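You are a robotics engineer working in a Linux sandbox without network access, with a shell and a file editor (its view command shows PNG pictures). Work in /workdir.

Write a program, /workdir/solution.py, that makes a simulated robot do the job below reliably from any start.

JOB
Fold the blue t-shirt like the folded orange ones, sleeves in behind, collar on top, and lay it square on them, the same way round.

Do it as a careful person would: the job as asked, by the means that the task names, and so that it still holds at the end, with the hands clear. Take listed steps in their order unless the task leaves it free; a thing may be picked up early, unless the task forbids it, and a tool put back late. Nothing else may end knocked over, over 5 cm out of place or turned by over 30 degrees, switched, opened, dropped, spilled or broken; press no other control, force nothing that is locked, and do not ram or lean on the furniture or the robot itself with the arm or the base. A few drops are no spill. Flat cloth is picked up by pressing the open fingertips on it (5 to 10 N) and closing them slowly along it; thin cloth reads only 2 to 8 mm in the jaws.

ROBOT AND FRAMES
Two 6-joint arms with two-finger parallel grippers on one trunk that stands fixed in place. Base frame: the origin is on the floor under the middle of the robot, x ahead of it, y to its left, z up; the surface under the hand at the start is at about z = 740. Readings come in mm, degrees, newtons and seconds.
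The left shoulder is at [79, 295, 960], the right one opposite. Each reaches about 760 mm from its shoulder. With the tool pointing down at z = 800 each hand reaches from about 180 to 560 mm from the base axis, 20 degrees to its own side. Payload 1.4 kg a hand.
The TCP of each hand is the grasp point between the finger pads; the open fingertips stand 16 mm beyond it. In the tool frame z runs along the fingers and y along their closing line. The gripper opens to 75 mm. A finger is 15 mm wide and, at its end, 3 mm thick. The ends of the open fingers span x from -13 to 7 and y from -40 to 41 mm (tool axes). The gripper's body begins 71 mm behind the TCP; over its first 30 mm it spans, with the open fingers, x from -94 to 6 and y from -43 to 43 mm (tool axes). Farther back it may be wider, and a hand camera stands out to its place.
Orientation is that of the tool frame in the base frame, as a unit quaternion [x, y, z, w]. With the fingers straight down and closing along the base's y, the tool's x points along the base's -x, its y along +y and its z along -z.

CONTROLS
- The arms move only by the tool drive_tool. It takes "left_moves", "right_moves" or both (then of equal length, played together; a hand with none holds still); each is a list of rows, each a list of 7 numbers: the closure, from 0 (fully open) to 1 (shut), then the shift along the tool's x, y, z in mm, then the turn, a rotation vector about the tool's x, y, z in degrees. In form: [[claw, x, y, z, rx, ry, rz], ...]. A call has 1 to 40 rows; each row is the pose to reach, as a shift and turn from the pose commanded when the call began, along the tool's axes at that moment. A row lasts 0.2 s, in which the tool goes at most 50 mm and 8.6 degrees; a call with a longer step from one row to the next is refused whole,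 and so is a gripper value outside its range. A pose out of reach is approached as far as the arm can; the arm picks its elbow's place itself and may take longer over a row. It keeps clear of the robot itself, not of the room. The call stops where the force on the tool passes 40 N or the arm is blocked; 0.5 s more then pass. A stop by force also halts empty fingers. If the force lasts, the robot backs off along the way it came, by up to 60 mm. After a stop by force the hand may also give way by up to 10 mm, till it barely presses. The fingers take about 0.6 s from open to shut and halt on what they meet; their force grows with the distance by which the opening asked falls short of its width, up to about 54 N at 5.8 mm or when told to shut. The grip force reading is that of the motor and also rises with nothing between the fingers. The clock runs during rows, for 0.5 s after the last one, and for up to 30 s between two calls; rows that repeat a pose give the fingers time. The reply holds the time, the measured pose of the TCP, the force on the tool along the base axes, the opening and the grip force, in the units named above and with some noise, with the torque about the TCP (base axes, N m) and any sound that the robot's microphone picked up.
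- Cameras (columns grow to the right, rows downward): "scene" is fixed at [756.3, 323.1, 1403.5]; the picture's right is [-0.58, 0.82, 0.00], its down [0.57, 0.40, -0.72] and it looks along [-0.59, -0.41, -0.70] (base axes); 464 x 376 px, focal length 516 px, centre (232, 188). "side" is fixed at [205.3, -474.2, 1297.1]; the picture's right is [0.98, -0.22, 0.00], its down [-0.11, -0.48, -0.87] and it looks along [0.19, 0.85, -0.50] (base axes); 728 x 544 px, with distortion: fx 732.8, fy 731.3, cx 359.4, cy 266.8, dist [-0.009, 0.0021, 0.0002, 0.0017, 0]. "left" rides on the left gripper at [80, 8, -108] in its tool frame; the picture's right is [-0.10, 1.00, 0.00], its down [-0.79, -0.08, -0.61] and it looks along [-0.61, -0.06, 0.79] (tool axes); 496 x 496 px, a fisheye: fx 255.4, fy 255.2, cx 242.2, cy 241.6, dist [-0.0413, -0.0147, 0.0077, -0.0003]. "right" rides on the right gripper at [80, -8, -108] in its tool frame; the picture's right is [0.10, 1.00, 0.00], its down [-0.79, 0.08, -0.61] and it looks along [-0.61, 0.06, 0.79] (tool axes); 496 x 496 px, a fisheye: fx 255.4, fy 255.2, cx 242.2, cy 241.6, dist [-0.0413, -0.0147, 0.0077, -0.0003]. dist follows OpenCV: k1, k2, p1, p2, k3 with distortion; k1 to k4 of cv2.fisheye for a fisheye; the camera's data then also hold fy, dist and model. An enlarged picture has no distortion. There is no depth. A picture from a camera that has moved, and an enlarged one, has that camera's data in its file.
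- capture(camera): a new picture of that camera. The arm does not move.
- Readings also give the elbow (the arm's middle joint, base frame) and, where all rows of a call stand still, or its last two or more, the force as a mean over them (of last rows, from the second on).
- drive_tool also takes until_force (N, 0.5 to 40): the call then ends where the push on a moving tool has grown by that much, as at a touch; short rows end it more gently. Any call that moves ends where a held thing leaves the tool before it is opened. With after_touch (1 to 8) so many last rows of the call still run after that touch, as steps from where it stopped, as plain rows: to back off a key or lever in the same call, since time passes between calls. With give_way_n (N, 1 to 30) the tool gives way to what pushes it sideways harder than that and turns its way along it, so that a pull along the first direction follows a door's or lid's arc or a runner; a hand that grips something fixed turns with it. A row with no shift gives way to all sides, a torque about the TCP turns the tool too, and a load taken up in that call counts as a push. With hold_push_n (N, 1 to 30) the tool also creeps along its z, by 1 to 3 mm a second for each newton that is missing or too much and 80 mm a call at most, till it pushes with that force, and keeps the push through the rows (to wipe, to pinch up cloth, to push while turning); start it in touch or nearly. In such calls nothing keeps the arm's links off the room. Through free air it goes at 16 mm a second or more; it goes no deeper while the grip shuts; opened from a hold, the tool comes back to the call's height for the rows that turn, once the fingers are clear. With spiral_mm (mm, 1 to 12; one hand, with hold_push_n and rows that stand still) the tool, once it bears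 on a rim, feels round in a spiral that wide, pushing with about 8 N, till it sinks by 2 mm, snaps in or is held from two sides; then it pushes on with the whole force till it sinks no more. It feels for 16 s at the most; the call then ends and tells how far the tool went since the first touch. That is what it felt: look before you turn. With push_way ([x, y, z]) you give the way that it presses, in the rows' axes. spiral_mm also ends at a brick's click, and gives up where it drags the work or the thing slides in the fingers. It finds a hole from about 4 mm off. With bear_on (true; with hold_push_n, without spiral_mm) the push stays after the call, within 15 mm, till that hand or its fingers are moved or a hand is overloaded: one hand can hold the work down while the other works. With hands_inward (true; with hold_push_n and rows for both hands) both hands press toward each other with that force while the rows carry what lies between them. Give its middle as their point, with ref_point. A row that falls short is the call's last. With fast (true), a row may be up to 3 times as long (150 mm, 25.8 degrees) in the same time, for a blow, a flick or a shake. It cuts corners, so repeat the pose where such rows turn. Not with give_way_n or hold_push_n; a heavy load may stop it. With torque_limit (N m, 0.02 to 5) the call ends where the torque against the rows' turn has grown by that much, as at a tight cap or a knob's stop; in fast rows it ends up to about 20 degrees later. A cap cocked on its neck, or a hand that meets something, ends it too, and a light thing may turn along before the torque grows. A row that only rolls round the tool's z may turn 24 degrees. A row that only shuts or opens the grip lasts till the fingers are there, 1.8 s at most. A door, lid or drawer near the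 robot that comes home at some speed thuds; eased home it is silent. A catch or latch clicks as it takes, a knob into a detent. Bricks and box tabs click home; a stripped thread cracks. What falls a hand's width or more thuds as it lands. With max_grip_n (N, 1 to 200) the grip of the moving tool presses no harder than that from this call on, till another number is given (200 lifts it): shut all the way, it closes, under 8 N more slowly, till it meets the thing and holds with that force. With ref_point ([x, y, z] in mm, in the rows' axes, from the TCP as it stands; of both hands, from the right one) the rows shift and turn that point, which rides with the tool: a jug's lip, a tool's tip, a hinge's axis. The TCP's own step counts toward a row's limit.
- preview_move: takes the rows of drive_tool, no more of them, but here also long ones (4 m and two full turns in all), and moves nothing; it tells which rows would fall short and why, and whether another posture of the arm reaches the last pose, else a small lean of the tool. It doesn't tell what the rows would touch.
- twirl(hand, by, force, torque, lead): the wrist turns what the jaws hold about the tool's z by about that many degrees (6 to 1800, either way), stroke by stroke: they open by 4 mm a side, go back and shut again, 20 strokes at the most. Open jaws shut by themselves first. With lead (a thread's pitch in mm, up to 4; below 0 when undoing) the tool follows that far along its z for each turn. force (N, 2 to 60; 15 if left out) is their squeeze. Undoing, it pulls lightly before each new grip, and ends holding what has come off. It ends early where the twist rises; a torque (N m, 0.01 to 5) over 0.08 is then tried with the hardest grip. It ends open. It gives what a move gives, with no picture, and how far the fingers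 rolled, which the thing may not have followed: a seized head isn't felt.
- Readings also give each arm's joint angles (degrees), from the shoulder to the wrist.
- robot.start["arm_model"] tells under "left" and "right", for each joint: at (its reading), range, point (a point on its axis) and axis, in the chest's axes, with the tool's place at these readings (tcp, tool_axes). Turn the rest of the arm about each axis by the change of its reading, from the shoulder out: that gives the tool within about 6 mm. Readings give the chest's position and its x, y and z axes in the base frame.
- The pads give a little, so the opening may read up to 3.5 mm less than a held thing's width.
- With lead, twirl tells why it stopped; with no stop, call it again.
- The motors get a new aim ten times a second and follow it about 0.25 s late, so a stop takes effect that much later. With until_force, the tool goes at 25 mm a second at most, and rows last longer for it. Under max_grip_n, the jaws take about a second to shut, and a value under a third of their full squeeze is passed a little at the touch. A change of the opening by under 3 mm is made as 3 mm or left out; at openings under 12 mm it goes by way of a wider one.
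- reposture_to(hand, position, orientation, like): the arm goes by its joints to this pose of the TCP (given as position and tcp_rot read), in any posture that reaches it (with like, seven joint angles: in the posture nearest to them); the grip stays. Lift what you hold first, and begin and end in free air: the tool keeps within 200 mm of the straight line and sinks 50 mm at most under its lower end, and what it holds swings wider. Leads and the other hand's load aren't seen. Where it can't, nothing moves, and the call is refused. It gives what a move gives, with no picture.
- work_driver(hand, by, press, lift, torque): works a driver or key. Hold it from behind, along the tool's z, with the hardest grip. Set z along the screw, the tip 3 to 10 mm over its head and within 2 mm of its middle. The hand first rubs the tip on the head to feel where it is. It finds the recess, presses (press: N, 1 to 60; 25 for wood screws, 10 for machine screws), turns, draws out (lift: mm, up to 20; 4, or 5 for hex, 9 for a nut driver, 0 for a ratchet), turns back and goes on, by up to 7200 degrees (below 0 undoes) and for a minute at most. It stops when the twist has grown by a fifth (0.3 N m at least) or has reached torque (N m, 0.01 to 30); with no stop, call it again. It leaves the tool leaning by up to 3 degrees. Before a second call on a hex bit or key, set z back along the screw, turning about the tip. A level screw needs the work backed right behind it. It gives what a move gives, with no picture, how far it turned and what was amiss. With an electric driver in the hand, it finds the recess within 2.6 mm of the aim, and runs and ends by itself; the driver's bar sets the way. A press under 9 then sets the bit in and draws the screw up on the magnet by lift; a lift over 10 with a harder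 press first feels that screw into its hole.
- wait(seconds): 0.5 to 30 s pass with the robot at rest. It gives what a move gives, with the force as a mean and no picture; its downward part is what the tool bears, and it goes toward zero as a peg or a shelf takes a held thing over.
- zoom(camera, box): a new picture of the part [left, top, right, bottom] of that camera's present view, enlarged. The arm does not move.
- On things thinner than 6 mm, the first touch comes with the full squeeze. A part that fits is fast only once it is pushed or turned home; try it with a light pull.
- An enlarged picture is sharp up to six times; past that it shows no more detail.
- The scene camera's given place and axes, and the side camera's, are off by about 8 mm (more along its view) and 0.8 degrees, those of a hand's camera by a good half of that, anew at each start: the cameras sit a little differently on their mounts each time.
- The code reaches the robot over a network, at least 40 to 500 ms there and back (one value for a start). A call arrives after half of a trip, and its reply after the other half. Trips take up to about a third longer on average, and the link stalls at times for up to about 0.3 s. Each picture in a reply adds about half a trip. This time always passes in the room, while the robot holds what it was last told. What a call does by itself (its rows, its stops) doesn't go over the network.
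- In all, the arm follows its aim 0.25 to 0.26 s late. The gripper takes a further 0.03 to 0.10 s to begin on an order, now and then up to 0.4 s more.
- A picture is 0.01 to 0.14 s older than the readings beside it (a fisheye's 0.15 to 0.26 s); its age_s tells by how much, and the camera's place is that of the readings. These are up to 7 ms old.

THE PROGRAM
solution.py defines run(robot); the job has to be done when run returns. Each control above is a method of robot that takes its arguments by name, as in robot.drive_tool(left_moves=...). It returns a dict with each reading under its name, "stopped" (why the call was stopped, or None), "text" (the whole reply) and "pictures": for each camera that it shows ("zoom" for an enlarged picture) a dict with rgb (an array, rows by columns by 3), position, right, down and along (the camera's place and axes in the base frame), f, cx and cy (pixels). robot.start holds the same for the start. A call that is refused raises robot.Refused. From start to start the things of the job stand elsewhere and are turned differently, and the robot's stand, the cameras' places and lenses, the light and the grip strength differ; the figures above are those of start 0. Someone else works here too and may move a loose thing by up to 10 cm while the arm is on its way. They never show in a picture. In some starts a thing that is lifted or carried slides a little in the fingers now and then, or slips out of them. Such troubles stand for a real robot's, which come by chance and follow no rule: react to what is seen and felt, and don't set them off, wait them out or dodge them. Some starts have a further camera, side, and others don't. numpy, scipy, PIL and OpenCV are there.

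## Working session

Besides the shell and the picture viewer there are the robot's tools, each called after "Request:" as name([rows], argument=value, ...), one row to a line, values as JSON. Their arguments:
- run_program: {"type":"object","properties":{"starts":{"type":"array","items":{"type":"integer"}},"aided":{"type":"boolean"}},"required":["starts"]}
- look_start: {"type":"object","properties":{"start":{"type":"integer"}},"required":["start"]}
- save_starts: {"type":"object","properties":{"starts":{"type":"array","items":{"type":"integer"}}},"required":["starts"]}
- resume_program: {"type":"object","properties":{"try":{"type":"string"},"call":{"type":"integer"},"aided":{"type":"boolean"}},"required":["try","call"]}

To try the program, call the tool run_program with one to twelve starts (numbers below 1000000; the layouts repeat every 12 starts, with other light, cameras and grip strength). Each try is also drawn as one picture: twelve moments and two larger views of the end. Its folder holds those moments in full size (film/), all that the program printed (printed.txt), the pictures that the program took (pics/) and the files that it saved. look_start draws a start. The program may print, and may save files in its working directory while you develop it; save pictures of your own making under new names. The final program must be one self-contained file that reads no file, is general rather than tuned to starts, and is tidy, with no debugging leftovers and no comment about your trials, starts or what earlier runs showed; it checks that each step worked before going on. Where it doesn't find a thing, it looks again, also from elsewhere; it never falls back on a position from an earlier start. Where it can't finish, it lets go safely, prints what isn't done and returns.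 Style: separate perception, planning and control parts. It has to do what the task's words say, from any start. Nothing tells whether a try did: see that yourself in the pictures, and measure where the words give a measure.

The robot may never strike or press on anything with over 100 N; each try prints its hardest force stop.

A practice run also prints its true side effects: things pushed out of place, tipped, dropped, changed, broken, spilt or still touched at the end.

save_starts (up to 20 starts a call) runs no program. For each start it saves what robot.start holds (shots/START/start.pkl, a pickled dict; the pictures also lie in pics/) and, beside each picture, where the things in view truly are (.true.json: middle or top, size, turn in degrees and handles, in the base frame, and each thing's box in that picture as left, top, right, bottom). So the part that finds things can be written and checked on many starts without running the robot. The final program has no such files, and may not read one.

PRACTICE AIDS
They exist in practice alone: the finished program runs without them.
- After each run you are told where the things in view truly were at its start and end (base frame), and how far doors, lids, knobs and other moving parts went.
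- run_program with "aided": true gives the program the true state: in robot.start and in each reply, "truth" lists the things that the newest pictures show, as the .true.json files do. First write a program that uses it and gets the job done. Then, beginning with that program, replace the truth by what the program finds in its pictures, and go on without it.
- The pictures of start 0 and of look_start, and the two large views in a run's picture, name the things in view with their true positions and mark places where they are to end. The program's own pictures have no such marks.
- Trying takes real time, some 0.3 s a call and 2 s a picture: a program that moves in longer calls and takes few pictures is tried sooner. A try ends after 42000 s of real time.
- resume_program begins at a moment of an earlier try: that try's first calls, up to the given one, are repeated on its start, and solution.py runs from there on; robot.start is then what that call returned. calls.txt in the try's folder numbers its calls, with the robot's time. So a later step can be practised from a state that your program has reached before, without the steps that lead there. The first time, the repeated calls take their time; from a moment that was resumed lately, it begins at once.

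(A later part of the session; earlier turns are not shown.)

View /tmp/m.png

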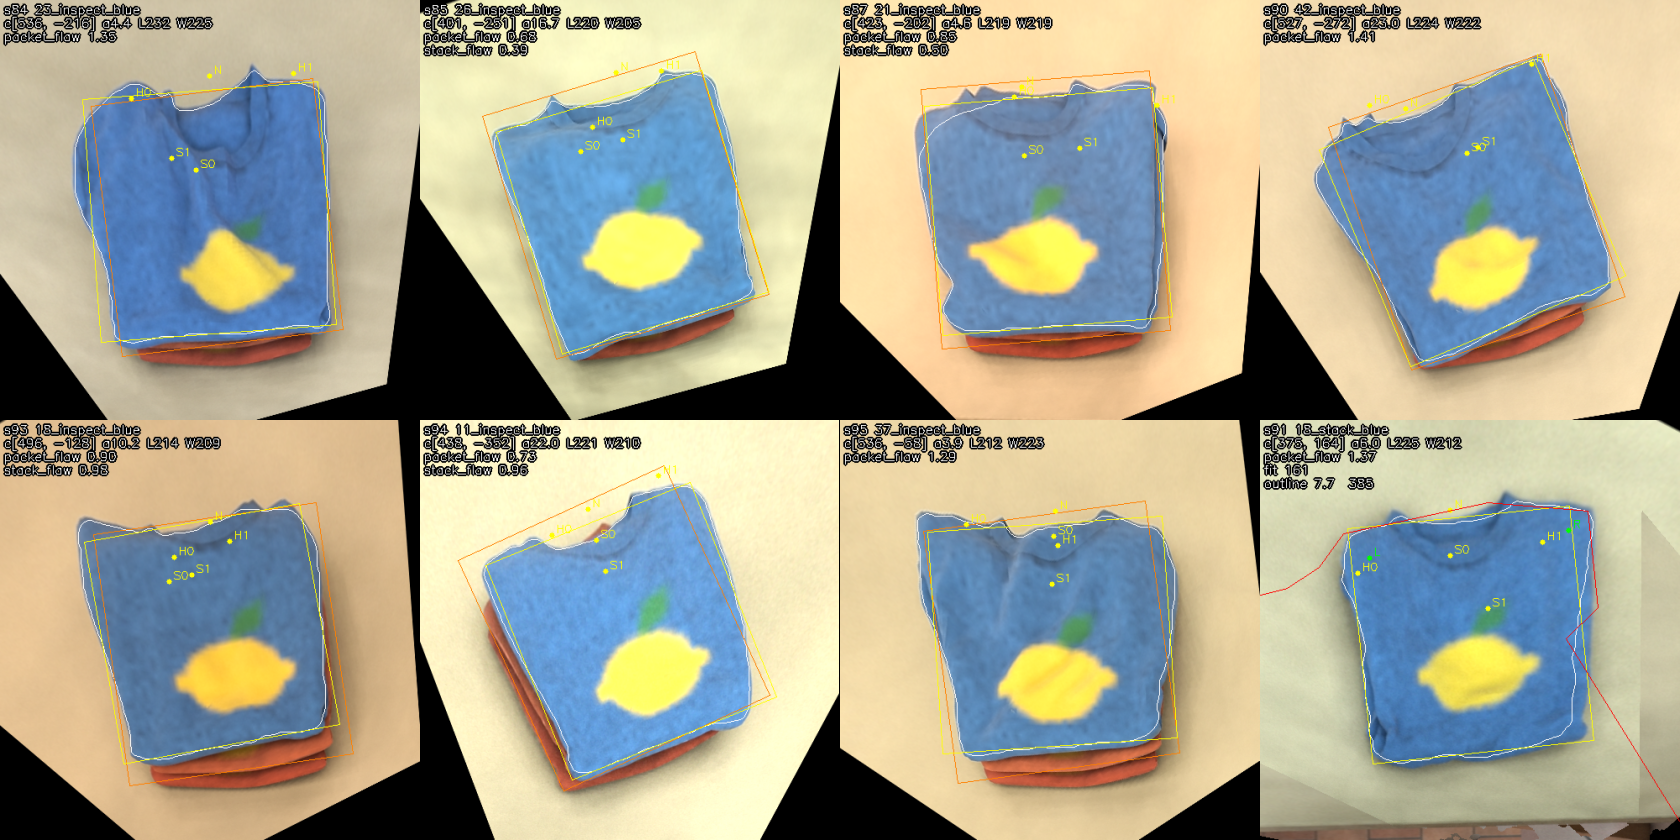

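```bash
cd /workdir; ls; wc src/*.py; cat solution.py
```

```text
dev
log.txt
pics
runs
shots
solution.py
src
start0
   177    910   6672 src/a_base.py
   297   1499  13710 src/b_vision.py
   132    685   6358 src/c_survey.py
   159    844   7268 src/c_tshirt.py
   290   1957  15566 src/d_plan.py
   273   1685  13497 src/e_legs.py
   202   1094   9369 src/f_pile.py
   497   3690  28913 src/f_steps.py
    97    403   4269 src/g_control.py
   343   1641  16651 src/h_job.py
  2467  14408 122273 total
import sys; sys.path.insert(0,'/workdir/dev')
def run(robot):
    import trial; trial.trial(robot,limit=9500)
```

```bash
cd /workdir; cat src/a_base.py src/b_vision.py src/c_survey.py
```

```text
"""Fold the blue t-shirt like the orange ones and lay it square on their pile."""
import contextlib
import functools
import itertools
from dataclasses import dataclass, replace

import cv2
import numpy as np
from scipy import ndimage, sparse
from scipy.optimize import least_squares
from scipy.sparse.linalg import spsolve
from scipy.spatial.transform import Rotation

# Lengths are in mm and angles in degrees, in the base frame, unless said otherwise.
HANDS = ("left", "right")
SIDE = {"left": 1.0, "right": -1.0}
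OTHER = {"left": "right", "right": "left"}
TABLE_Z = 740.0


class Failure(Exception):
    """A step of the job could not be done."""


# ======================================================================================
# Geometry and the arm's kinematics
# ======================================================================================

def unit(v):
    v = np.asarray(v, float)
    return v / np.maximum(np.linalg.norm(v, axis=-1, keepdims=True), 1e-9)


def norm(v):
    return np.linalg.norm(v, axis=-1)


def heading(angle):
    return np.stack([np.cos(np.radians(angle)), np.sin(np.radians(angle))], -1)


def bearing(v):
    v = np.asarray(v)
    return np.degrees(np.arctan2(v[..., 1], v[..., 0]))


def wrap(angle, period=360.0):
    return (angle + period / 2) % period - period / 2


def left_of(v):
    return np.stack([-v[..., 1], v[..., 0]], -1)


def at_height(xy, height):
    """The points that lie `height` above the table at xy."""
    xy = np.asarray(xy, float)
    return np.stack(np.broadcast_arrays(xy[..., 0], xy[..., 1], TABLE_Z + height), -1)


def rot_about(axis, angle):
    i, j = (axis + 1) % 3, (axis + 2) % 3
    matrix = np.zeros(np.shape(angle) + (3, 3))
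    matrix[..., axis, axis] = 1.0
    matrix[..., i, i] = matrix[..., j, j] = np.cos(np.radians(angle))
    matrix[..., j, i] = np.sin(np.radians(angle))
    matrix[..., i, j] = -matrix[..., j, i]
    return matrix


rot_x, rot_y, rot_z = (functools.partial(rot_about, axis) for axis in range(3))


def rot_vector(vector):
    return cv2.Rodrigues(np.radians(np.asarray(vector, float)))[0]


def turn_between(first, second):
    """Rotation vector from one orientation to another, in the axes of the first."""
    return Rotation.from_matrix(first.T @ second).as_rotvec(degrees=True)


TOOL_DOWN = np.diag([-1.0, 1.0, -1.0])
FINGERTIP, OPENING = 16.0, 75.0
LINKS = np.array([[20.0, 0, 0], [0, 0, 264.0], [245.0, 0, 60.0], [0, 0, -74.0], [44.0, 0, 166.3 + FINGERTIP]])
JOINT_LOW = np.array([-148.0, -88.0, 33.0, -88.0, 2.0, -120.0])
JOINT_HIGH = np.array([173.0, 118.0, 175.0, 88.0, 178.0, 120.0])
JOINT_STIFFNESS = np.array([80.0, 80.0, 80.0, 10.0, 10.0, 10.0])  # N m per radian

# A hand's pose is six numbers: the fingertips' place, then `yaw`, `tilt` and `lean`. The fingers
# slope by `tilt` toward `yaw` and close across it; with no `lean` both tips are equally high.
YAW, TILT, LEAN = 3, 4, 5


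def shoulder(hand):
    return np.array([60.0, 300.0 * SIDE[hand], 960.0])


def axes_of(pose):
    return rot_z(pose[..., YAW]) @ rot_x(pose[..., LEAN]) @ rot_y(-pose[..., TILT]) @ TOOL_DOWN


def outward(hand, places):
    return bearing(np.asarray(places)[..., :2] - shoulder(hand)[:2])


def natural_yaw(hand, place, yaw, limit=180.0):
    """The yaw, give or take full turns, that suits the way the arm points, and is at most `limit` off it."""
    out = outward(hand, place)
    usual = -SIDE[hand] * np.minimum(-SIDE[hand] * out, 45.0)
    return np.clip(usual + wrap(yaw - usual), out - limit, out + limit)


def pose_at(hand, q):
    tip, axes = tool_frame(hand, q)
    yaw, lean, tilt = Rotation.from_matrix(axes @ TOOL_DOWN).as_euler("ZXY", degrees=True)
    return np.r_[tip, natural_yaw(hand, tip, yaw), -tilt, lean]


def arm_chain(hand, q):
    """Places of shoulder, elbow, forearm end, wrist and fingertips, and the axes of the links that end there."""
    q = np.moveaxis(q, -1, 0)
    axes = [rot_z(-SIDE[hand] * q[0])]
    for angle in (q[1], q[2] - 90, q[3] - 90):
        axes.append(axes[-1] @ rot_y(angle))
    axes.append(axes[-1] @ rot_x(SIDE[hand] * (q[4] - 90)) @ rot_z(SIDE[hand] * q[5]) @ TOOL_DOWN)
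    axes = np.stack(axes, -3)
    return shoulder(hand) + np.cumsum((axes @ LINKS[..., None])[..., 0], -2), axes


def tool_frame(hand, q):
    points, axes = arm_chain(hand, q)
    return points[..., -1, :], axes[..., -1, :, :]


def joints_for(hand, pose):
    """Joint angles that give these poses; where the arm is too short, its elbow is overstretched."""
    axes = axes_of(pose)
    wrist = pose[..., :3] - axes @ LINKS[4] - shoulder(hand)
    azimuth = bearing(wrist)
    m = rot_z(-azimuth) @ axes @ TOOL_DOWN
    pitch = np.arctan2(m[..., 0, 2], m[..., 2, 2])
    out = norm(wrist[..., :2]) - LINKS[0, 0] - LINKS[3, 2] * np.sin(pitch)
    up = wrist[..., 2] - LINKS[3, 2] * np.cos(pitch)
    upper_arm, forearm = norm(LINKS[1:3])
    cosine = (out ** 2 + up ** 2 - upper_arm ** 2 - forearm ** 2) / (2 * upper_arm * forearm)
    bend = np.arccos(np.clip(cosine, -1, 0.99)) - np.clip(2 * (cosine - 0.99), 0, 1.5)
    lean = np.arctan2(out, up) - np.arctan2(forearm * np.sin(bend), upper_arm + forearm * np.cos(bend))
    elbow = bend + np.arctan2(LINKS[2, 2], LINKS[2, 0])
    swing, roll = -np.arcsin(np.clip(m[..., 1, 2], -1, 1)), np.arctan2(m[..., 1, 0], m[..., 1, 1])
    q = np.degrees(np.stack([-np.radians(azimuth), lean, elbow, pitch - lean - elbow, swing, roll], -1))
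    return wrap(q * [SIDE[hand], 1, 1, 1, SIDE[hand], SIDE[hand]] + [0, 0, 0, 180, 90, 0])


def joint_margins(q):
    """How many degrees each joint keeps from its ends, and the elbow from being stretched."""
    return np.minimum(q - JOINT_LOW, JOINT_HIGH - q)


def bent_joints(hand, q, offsets):
    """Where the links stand when the motors read q: off by `offsets` and sagging a little."""
    points, _ = arm_chain(hand, q)
    out = (points - shoulder(hand))[:, :2] @ heading(-SIDE[hand] * q[0])
    wrist_load = out[3:].mean()
    sag = [0.0, 0.5e-3 * (out[1] + 2 * wrist_load - 3 * out[0]),
           0.7e-3 * (wrist_load - out[1]), 2.0e-3 * (wrist_load - out[2]), 0.0, 0.0]
    return q + offsets + sag


def yielding(hand, q, push):
    """By how much the soft joints must be overdriven for the fingertips to push down with `push` (N)."""
    points, axes = arm_chain(hand, q)
    pitch = axes[..., 0, :, 1]
    turns = np.stack([0 * pitch, pitch, pitch, pitch, SIDE[hand] * axes[..., 3, :, 0],
                      -SIDE[hand] * axes[..., 4, :, 2]], -2)
    levers = points[..., 4:, :] - points[..., [0, 0, 1, 2, 3, 3], :]
    return np.degrees((np.cross(levers, [0, 0, -push]) * turns).sum(-1) / 1000.0 / JOINT_STIFFNESS)


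# ======================================================================================
# Perception: cameras, colours and the calibration of the arms on the table's edges
# ======================================================================================

class Picture:
    """A picture of a hand's camera with its lens and the joint readings at which it was taken."""

    def __init__(self, hand, data, joints):
        self.hand, self.joints = hand, joints
        self.rgb = np.asarray(data["rgb"])
        self.centre = np.array([data["cx"], data["cy"]])
        self.focal = np.array([data["f"], data.get("fy", data["f"])])
        self.fisheye = np.asarray(data["dist"]) if data.get("model") == "fisheye" else None
        self.position = self.axes = None
        self.colour = cv2.GaussianBlur(self.rgb.astype(np.float32), (0, 0), 0.8) + 2.0
        logs = np.log(self.colour)
        self.red_green = logs[..., 0] - logs[..., 1]
        self.green_blue = logs[..., 1] - logs[..., 2]
        self.brightness = self.colour.mean(2)

    def _stretch(self, angle):
        return 1 + sum(k * angle ** (2 * i + 2) for i, k in enumerate(self.fisheye))

    def camera_rays(self, pixels):
        xy = (np.asarray(pixels, float) + 0.5 - self.centre) / self.focal
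        if self.fisheye is None:
            return unit(np.concatenate([xy, np.ones_like(xy[..., :1])], -1))
        radius = angle = norm(xy)[..., None]
        for _ in range(6):
            angle = radius / self._stretch(angle)
        return np.concatenate([unit(xy) * np.sin(angle), np.cos(angle)], -1)

    def rays(self, pixels):
        return self.camera_rays(pixels) @ self.axes.T

    def project(self, points):
        """Pixels of these points; far outside the picture for points behind the lens."""
        local = (np.asarray(points, float) - self.position) @ self.axes
        angle = np.minimum(np.arctan2(norm(local[..., :2]), local[..., 2]), 1.4)[..., None]
        radius = np.tan(angle) if self.fisheye is None else angle * self._stretch(angle)
        return unit(local[..., :2]) * radius * self.focal + self.centre - 0.5

    def on_plane(self, pixels, z):
        rays = self.rays(pixels)
        reach = (z - self.position[2]) / np.minimum(rays[..., 2:], -1e-3)
        return (self.position + rays * reach)[..., :2]

    def box_around(self, points, margin=14):
        """The square part of the picture that shows these points."""
        pixels, size = self.project(points), min(self.rgb.shape[:2]) - 1
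        low, high = pixels.min(0) - margin, pixels.max(0) + margin
        half = np.clip((high - low).max(), 90, size) / 2
        middle = np.clip((low + high) / 2, half, size - half)
        return [int(v) for v in (*(middle - half), *(middle + half))]

    def blue(self):
        return (self.red_green + self.green_blue < -0.42) & (self.red_green < -0.2)

    def orange(self):
        return (self.red_green > 0.3) & (self.green_blue < 0.7) & (self.brightness > 25)

    def yellow(self):
        return (self.green_blue > 0.75) & (self.red_green > -0.05) & (self.red_green < 0.45)

    def to_blurred_edge(self, mask):
        """The mask, widened to where its colour has half faded into that around it."""
        inside, around = shrink(mask, 3), grow(mask, 9) & ~grow(mask, 5)
        if not inside.any() or not around.any():
            return mask
        tint = self.colour[..., 2] - self.colour[..., 0]
        own, other = np.median(tint[inside]), np.median(tint[around])
        return mask | (grow(hulls(mask), 4) & (abs(tint - own) < abs(tint - other)))

    def print_on(self, cloth):
        """The yellow and green print, where it borders on this cloth and lies within its bounds."""
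        green = (self.red_green < -0.2) & (self.green_blue > 0.05) & (self.brightness > 35)
        labels, _ = ndimage.label(grow(shrink(self.yellow() | green, 1), 3))
        return np.isin(labels, labels[(labels > 0) & grow(shrink(cloth, 2), 9)]) & hulls(grow(shrink(cloth, 1), 3))

    def robot(self):
        grey = (abs(self.red_green) < 0.16) & (abs(self.green_blue) < 0.14)
        return (grey & (self.brightness < 105)) | (self.brightness < 16)

    def white(self):
        return (abs(self.red_green) < 0.1) & (abs(self.green_blue) < 0.09)

    def table(self):
        """The largest smooth patch of the table's colour."""
        beige = ((self.green_blue > 0.13) & (self.green_blue < 0.5) & (self.red_green > -0.08)
                 & (self.red_green < 0.22) & (self.brightness > 85))
        core = largest_patch(shrink(beige, 4))
        if core.sum() < 1500:
            return np.zeros_like(core)
        logs = np.log(self.colour)
        slope = np.sqrt((cv2.Sobel(logs, -1, 1, 0) ** 2 + cv2.Sobel(logs, -1, 0, 1) ** 2).sum(2)) / 8
        alike = ((abs(self.red_green - np.median(self.red_green[core])) < 0.07)
                 & (abs(self.green_blue - np.median(self.green_blue[core])) < 0.11)
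                 & (self.brightness > 0.6 * np.median(self.brightness[core])) & (slope < 0.035))
        return largest_patch(grow(shrink(alike, 2), 2))


def disc(radius):
    return cv2.getStructuringElement(cv2.MORPH_ELLIPSE, (2 * radius + 1, 2 * radius + 1))


def grow(mask, radius):
    return cv2.dilate(mask.astype(np.uint8), disc(radius)) > 0


def shrink(mask, radius):
    return cv2.erode(mask.astype(np.uint8), disc(radius)) > 0


def largest_patch(mask):
    count, labels, stats, _ = cv2.connectedComponentsWithStats(mask.astype(np.uint8), connectivity=4)
    if count < 2:
        return np.zeros(mask.shape, bool)
    return labels == 1 + np.argmax(stats[1:, cv2.CC_STAT_AREA])


def hulls(mask):
    """The mask with each patch filled out to its convex hull."""
    image = mask.astype(np.uint8)
    for contour in cv2.findContours(image.copy(), cv2.RETR_EXTERNAL, cv2.CHAIN_APPROX_SIMPLE)[0]:
        cv2.fillConvexPoly(image, cv2.convexHull(contour), 1)
    return image > 0


def outer_contour(mask):
    """The longest outer contour of a mask as (column, row) pairs; empty if there is none."""
    contours, _ = cv2.findContours(mask.astype(np.uint8), cv2.RETR_EXTERNAL, cv2.CHAIN_APPROX_NONE)
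    return max(contours, key=len)[:, 0].astype(float) if contours else np.zeros((0, 2))


def sample(image, pixels):
    """Values of an image at fractional (column, row) pixels, given as a two-dimensional array."""
    return cv2.remap(image.astype(np.float32), pixels.astype(np.float32), None, cv2.INTER_LINEAR)


def table_edge_rays(picture):
    """Rays, in the camera's axes, to the places where the table top meets the room."""
    outline = outer_contour(picture.table())
    if len(outline) < 50:
        return np.zeros((0, 3))
    outline = ndimage.gaussian_filter1d(outline, 3, axis=0, mode="wrap")
    outward = left_of(unit(np.roll(outline, -3, 0) - np.roll(outline, 3, 0)))[::5]
    steps = np.arange(-4, 8.01, 0.25)
    probes = outline[::5, None] + outward[:, None] * steps[:, None]
    profile = sample(picture.colour, probes)
    change = norm(profile[:, 4:] - profile[:, :-4])
    best = change.argmax(1)
    edge = probes[np.arange(len(best)), best + 2]
    in_front = grow(shrink(picture.robot(), 1), 7) | grow(shrink(picture.blue() | picture.orange(), 2), 14)
    size = np.array(picture.rgb.shape[1::-1])
    good = ((change.max(1) > 5) & (best > 2) & (best < 40) & (sample(in_front, edge[None])[0] == 0)
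            & (edge.min(1) > 6) & ((size - edge).min(1) > 7))
    return picture.camera_rays(edge[good])


@dataclass
class Rectangle:
    """A level rectangle, or many of one size: `length` runs along `angle`, `width` across it."""
    centre: np.ndarray
    angle: float
    length: float
    width: float

    @property
    def along(self):
        return heading(self.angle)

    def point(self, along, across):
        return self.centre + along * self.along + across * left_of(self.along)

    def local(self, points):
        offsets = np.asarray(points)[..., :2] - self.centre
        return np.stack([(offsets * axis).sum(-1) for axis in (self.along, left_of(self.along))], -1)

    def corners(self):
        return np.array([self.point(i * self.length / 2, j * self.width / 2)
                         for i, j in ((-1, -1), (1, -1), (1, 1), (-1, 1))])

    def outside(self, points):
        """How far points lie outside the rectangle; negative inside."""
        over = abs(self.local(points)) - [self.length / 2, self.width / 2]
        return norm(np.maximum(over, 0)) + np.minimum(over.max(-1), 0)

    def pick(self, index):
        return replace(self, centre=self.centre[index], angle=self.angle[index])

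    def carried(self, old, new):
        """This rectangle after the move that took another from `old` to `new`."""
        return replace(self, centre=new.point(*old.local(self.centre)), angle=self.angle + wrap(new.angle - old.angle))

    def facing(self, way):
        """The same rectangle, with its length along the side that points most nearly this way."""
        quarters = int(round(wrap(bearing(way) - self.angle) / 90))
        sides = (self.width, self.length) if quarters % 2 else (self.length, self.width)
        return Rectangle(self.centre, wrap(self.angle + 90 * quarters), *sides)

    @classmethod
    def around(cls, points):
        centre, (length, width), angle = cv2.minAreaRect(np.asarray(points, np.float32))
        return cls(np.array(centre, float), angle, length, width)


class Calibration:
    """Each arm's joint offsets and camera seat, fitted so that all pictures agree on the table."""

    SPREAD = np.array([1.0, 0.5, 0.5, 2.5, 2.5, 2.5, 2.5, 2.5, 2.5, 0.35, 0.35, 0.35])

    def __init__(self, start):
        self.errors = {hand: np.zeros(12) for hand in HANDS}
        self.table = None
        self.sightings = []
        self.mounts = {}
        for hand in HANDS:
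            data = start["pictures"][hand]
            axes = Rotation.from_quat(start[hand + "_tcp_rot"]).as_matrix()
            lens = Rotation.from_matrix(np.stack([data["right"], data["down"], data["along"]], 1))
            seat = axes.T @ (data["position"] - np.array(start[hand + "_position"])) - [0, 0, FINGERTIP]
            self.mounts[hand] = seat, axes.T @ lens.as_matrix()

    def true_pose(self, hand, readings):
        return pose_at(hand, bent_joints(hand, readings, self.errors[hand][:6]))

    def readings_for(self, hand, joints):
        """The motor readings at which the links truly stand at these joint angles."""
        return 2 * joints - bent_joints(hand, joints, self.errors[hand][:6])

    def camera_pose(self, hand, readings, errors=None):
        errors = self.errors[hand] if errors is None else errors
        position, axes = tool_frame(hand, bent_joints(hand, readings, errors[:6]))
        seat, lens = self.mounts[hand]
        return position + axes @ (seat + errors[6:9]), axes @ lens @ rot_vector(errors[9:])

    def locate(self, picture):
        picture.position, picture.axes = self.camera_pose(picture.hand, picture.joints)
        return picture

    def fit(self, pictures):
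        """Fit anew with these pictures added; returns the share of edge points that agree."""
        self.sightings += [(p.hand, p.joints, table_edge_rays(p)) for p in pictures]
        table = self.table or self._rough_table(pictures)
        spread = np.tile(self.SPREAD, 2)
        x = np.r_[table.centre, table.angle, table.length, table.width, *self.errors.values()]
        for tolerance in (1.0,) if self.table else (20.0, 6.0, 2.0, 1.0):
            def residuals(x):
                miss = self._misses(x) / tolerance
                return np.r_[0.4 * np.sign(miss) * np.sqrt(np.log1p(miss ** 2)), x[5:] / spread]
            x = least_squares(residuals, x, x_scale=np.r_[10, 10, 1, 10, 10, spread], max_nfev=10).x
        self.table = Rectangle(x[:2], *x[2:5])
        self.errors = {"left": x[5:17], "right": x[17:]}
        return np.mean(abs(self._misses(x)) < 2.0)

    def _rough_table(self, pictures):
        grid = Grid((-900, -1400), (1500, 1400), 10.0)
        votes = sum(grid.warp(self.locate(p), p.table(), TABLE_Z) for p in pictures)
        outline = outer_contour(largest_patch(shrink(votes > 1.5, 2)))
        if len(outline) < 50:
            raise Failure("the table was not found")
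        return Rectangle.around(grid.to_world(outline))

    def _misses(self, x):
        """By how many pixels each edge point misses the table's outline under the guess x."""
        corners = np.c_[Rectangle(x[:2], *x[2:5]).corners(), np.full(4, TABLE_Z)]
        misses = []
        for hand, joints, rays in self.sightings:
            position, axes = self.camera_pose(hand, joints, x[5:17] if hand == "left" else x[17:])
            towards = corners - position
            normals = unit(np.cross(np.roll(towards, -1, 0), towards))
            misses.append(255.0 * (rays @ (normals @ axes).T).min(1))
        return np.concatenate(misses)


class Grid:
    """A map of the table from above: columns run along x, rows along y."""

    def __init__(self, low, high, cell):
        self.low, self.cell = np.array(low, float), cell
        columns, rows = np.ceil((np.array(high) - self.low) / cell).astype(int)
        self.shape = (rows, columns)
        self.points = self.to_world(np.stack(np.meshgrid(np.arange(columns), np.arange(rows)), -1))

    def to_world(self, cells):
        return self.low + self.cell * np.asarray(cells, float)

    def to_cells(self, points):
        return (np.asarray(points, float) - self.low) / self.cell

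    def pixels(self, picture, z):
        return picture.project(np.dstack([self.points, np.full(self.shape, z)]))

    def warp(self, picture, image, z):
        return sample(image, self.pixels(picture, z))


# ======================================================================================
# Perception: garments seen from above
# ======================================================================================

CELL = 2.5
PILE_HEIGHT = 41.0
# Heights above the table between which a garment's edge is widest.
FLAT, FOLDED, PILED, STACKED = (5.0,), (6.0, 14.0), (12.0, 32.0), (PILE_HEIGHT + 6.0, PILE_HEIGHT + 14.0)
CROWN = 8.0  # by so much its top is higher than that


def resample(loop, step):
    """Points at even steps along a closed outline."""
    loop = np.vstack([loop, loop[:1]])
    length = np.r_[0.0, np.cumsum(norm(np.diff(loop, axis=0)))]
    places = np.linspace(0, length[-1], max(int(length[-1] / step), 8), endpoint=False)
    return np.stack([np.interp(places, length, loop[:, k]) for k in range(2)], 1)


def polygon_area(loop):
    return 0.5 * (left_of(loop) * np.roll(loop, -1, 0)).sum()


def shadow_lines(brightness, cloth):
    """Where the cloth on a map is clearly darker than the cloth around it."""
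    def mean(radius):
        return (ndimage.gaussian_filter(np.log1p(brightness) * cloth, radius / CELL)
                / np.maximum(ndimage.gaussian_filter(1.0 * cloth, radius / CELL), 1e-3))

    return cloth & (mean(1.6) < mean(12.0) - 0.1)


class Shape:
    """A patch on a grid that tells how far any point lies outside it; negative inside."""

    def __init__(self, grid, mask):
        self.grid = grid
        self.distance = grid.cell * np.where(mask, 0.5 - ndimage.distance_transform_edt(mask),
                                             ndimage.distance_transform_edt(~mask) - 0.5)

    def outside(self, points):
        cells = self.grid.to_cells(np.reshape(points, (-1, 2)))
        found = ndimage.map_coordinates(self.distance, cells.T[::-1], order=1, mode="nearest")
        return found.reshape(np.shape(points)[:-1])

    def stretch(self, point, way):
        """From where to where the line through `point` runs over the patch; nothing if it misses."""
        steps = np.arange(-650.0, 650.0)
        inside = steps[self.outside(point + steps[:, None] * way) < 0]
        return inside[[0, -1]] if len(inside) else np.zeros(2)


@dataclass
class Corner:
    """A place where the cloth's outline juts out."""
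    tip: np.ndarray
    inward: np.ndarray
    sharpness: float


class Survey:
    """What several pictures together show of the garment of one colour."""

    def __init__(self, pictures, table, colour, heights):
        corners = table.corners()
        self.grid = grid = Grid(np.maximum(corners.min(0) - 60, [-250, -1100]),
                                np.minimum(corners.max(0) + 60, [1100, 1100]), CELL)
        covered, bare, yellow = np.zeros((3, *grid.shape))
        self.shadows = []
        for picture in pictures:
            cloth = colour(picture)
            printed = picture.print_on(cloth)
            cloth = ndimage.binary_fill_holes(shrink(grow(picture.to_blurred_edge(cloth) | printed, 3), 3))
            hidden = grow(shrink((picture.robot() | picture.white()) & ~cloth, 2), 4)
            for height in heights:
                pixels = grid.pixels(picture, TABLE_Z + height)
                covered += sample(cloth, pixels) > 0.5
                bare += sample(~cloth & ~hidden, pixels) > 0.5
            pixels = grid.pixels(picture, TABLE_Z + heights[-1] + CROWN)
            yellow += sample(printed, pixels) > 0.5
            plain = sample(shrink(cloth, 2) & ~grow(printed, 3), pixels) > 0.9
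            self.shadows.append(grid.points[shadow_lines(sample(picture.brightness, pixels), plain)])
        mask = (covered > 0) & (bare == 0) & (table.outside(grid.points) < (50 if heights == FLAT else 0))
        self._describe(ndimage.binary_fill_holes(largest_patch(grow(shrink(mask, 1), 1))), yellow > 0)
        self.cut_off = (grow(self.mask, 2) & (covered + bare == 0)).sum() > 20

    def _describe(self, mask, yellow):
        self.mask, printed = mask, mask & yellow
        self.area, self.print_area = mask.sum() * CELL ** 2, printed.sum() * CELL ** 2
        self.print_centre = self.grid.points[printed].mean(0) if printed.any() else None
        self.found = self.area > 8000
        if self.found:
            outline = self.grid.to_world(outer_contour(mask))
            outline = resample(ndimage.gaussian_filter1d(outline, 1.0, axis=0, mode="wrap"), 4.0)
            self.outline = outline if polygon_area(outline) > 0 else outline[::-1]
            self.centre = self.grid.points[mask].mean(0)
            self.shape = Shape(self.grid, mask)

    @property
    def face_up(self):
        return self.print_area > 500

    def corners(self, span=10):
        ahead = unit(np.roll(self.outline, -span, 0) - self.outline)
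        behind = unit(self.outline - np.roll(self.outline, span, 0))
        turn = np.degrees(np.arctan2((left_of(behind) * ahead).sum(1), (behind * ahead).sum(1)))
        peaks = (turn > 30) & (turn == ndimage.maximum_filter1d(turn, 2 * span - 3, mode="wrap"))
        return [Corner(self.outline[i], unit(ahead[i] - behind[i]), turn[i]) for i in np.nonzero(peaks)[0]]

    def crease_area(self, seam):
        """The area of the dark lines well inside the outline and away from this seam, in the view that has least."""
        return CELL ** 2 * min(np.sum((self.shape.outside(dark) < -14) & (norm(dark - seam) > 75)) for dark in self.shadows)

    def box(self, up):
        """The rectangle that follows the outline most closely, its length running toward `up`."""
        rough = Rectangle.around(self.outline).facing(up)
        x = least_squares(lambda x: Rectangle(x[:2], *x[2:]).outside(self.outline),
                          np.r_[rough.centre, rough.angle, rough.length - 5, rough.width - 5],
                          loss="soft_l1", f_scale=3.0).x
        return Rectangle(x[:2], *x[2:])

    def frame(self, up):
        """That rectangle, drawn out to the tips of the collar."""
        box = self.box(up)
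        low, high = -box.length / 2, box.local(self.outline)[:, 0].max()
        return Rectangle(box.point((low + high) / 2, 0), box.angle, high - low, box.width)

    def bounds(self, box):
        """How far the outline reaches in the axes of the box: backward and to the right, then ahead and to the left."""
        return np.percentile(box.local(self.outline), [1, 99], axis=0)
```

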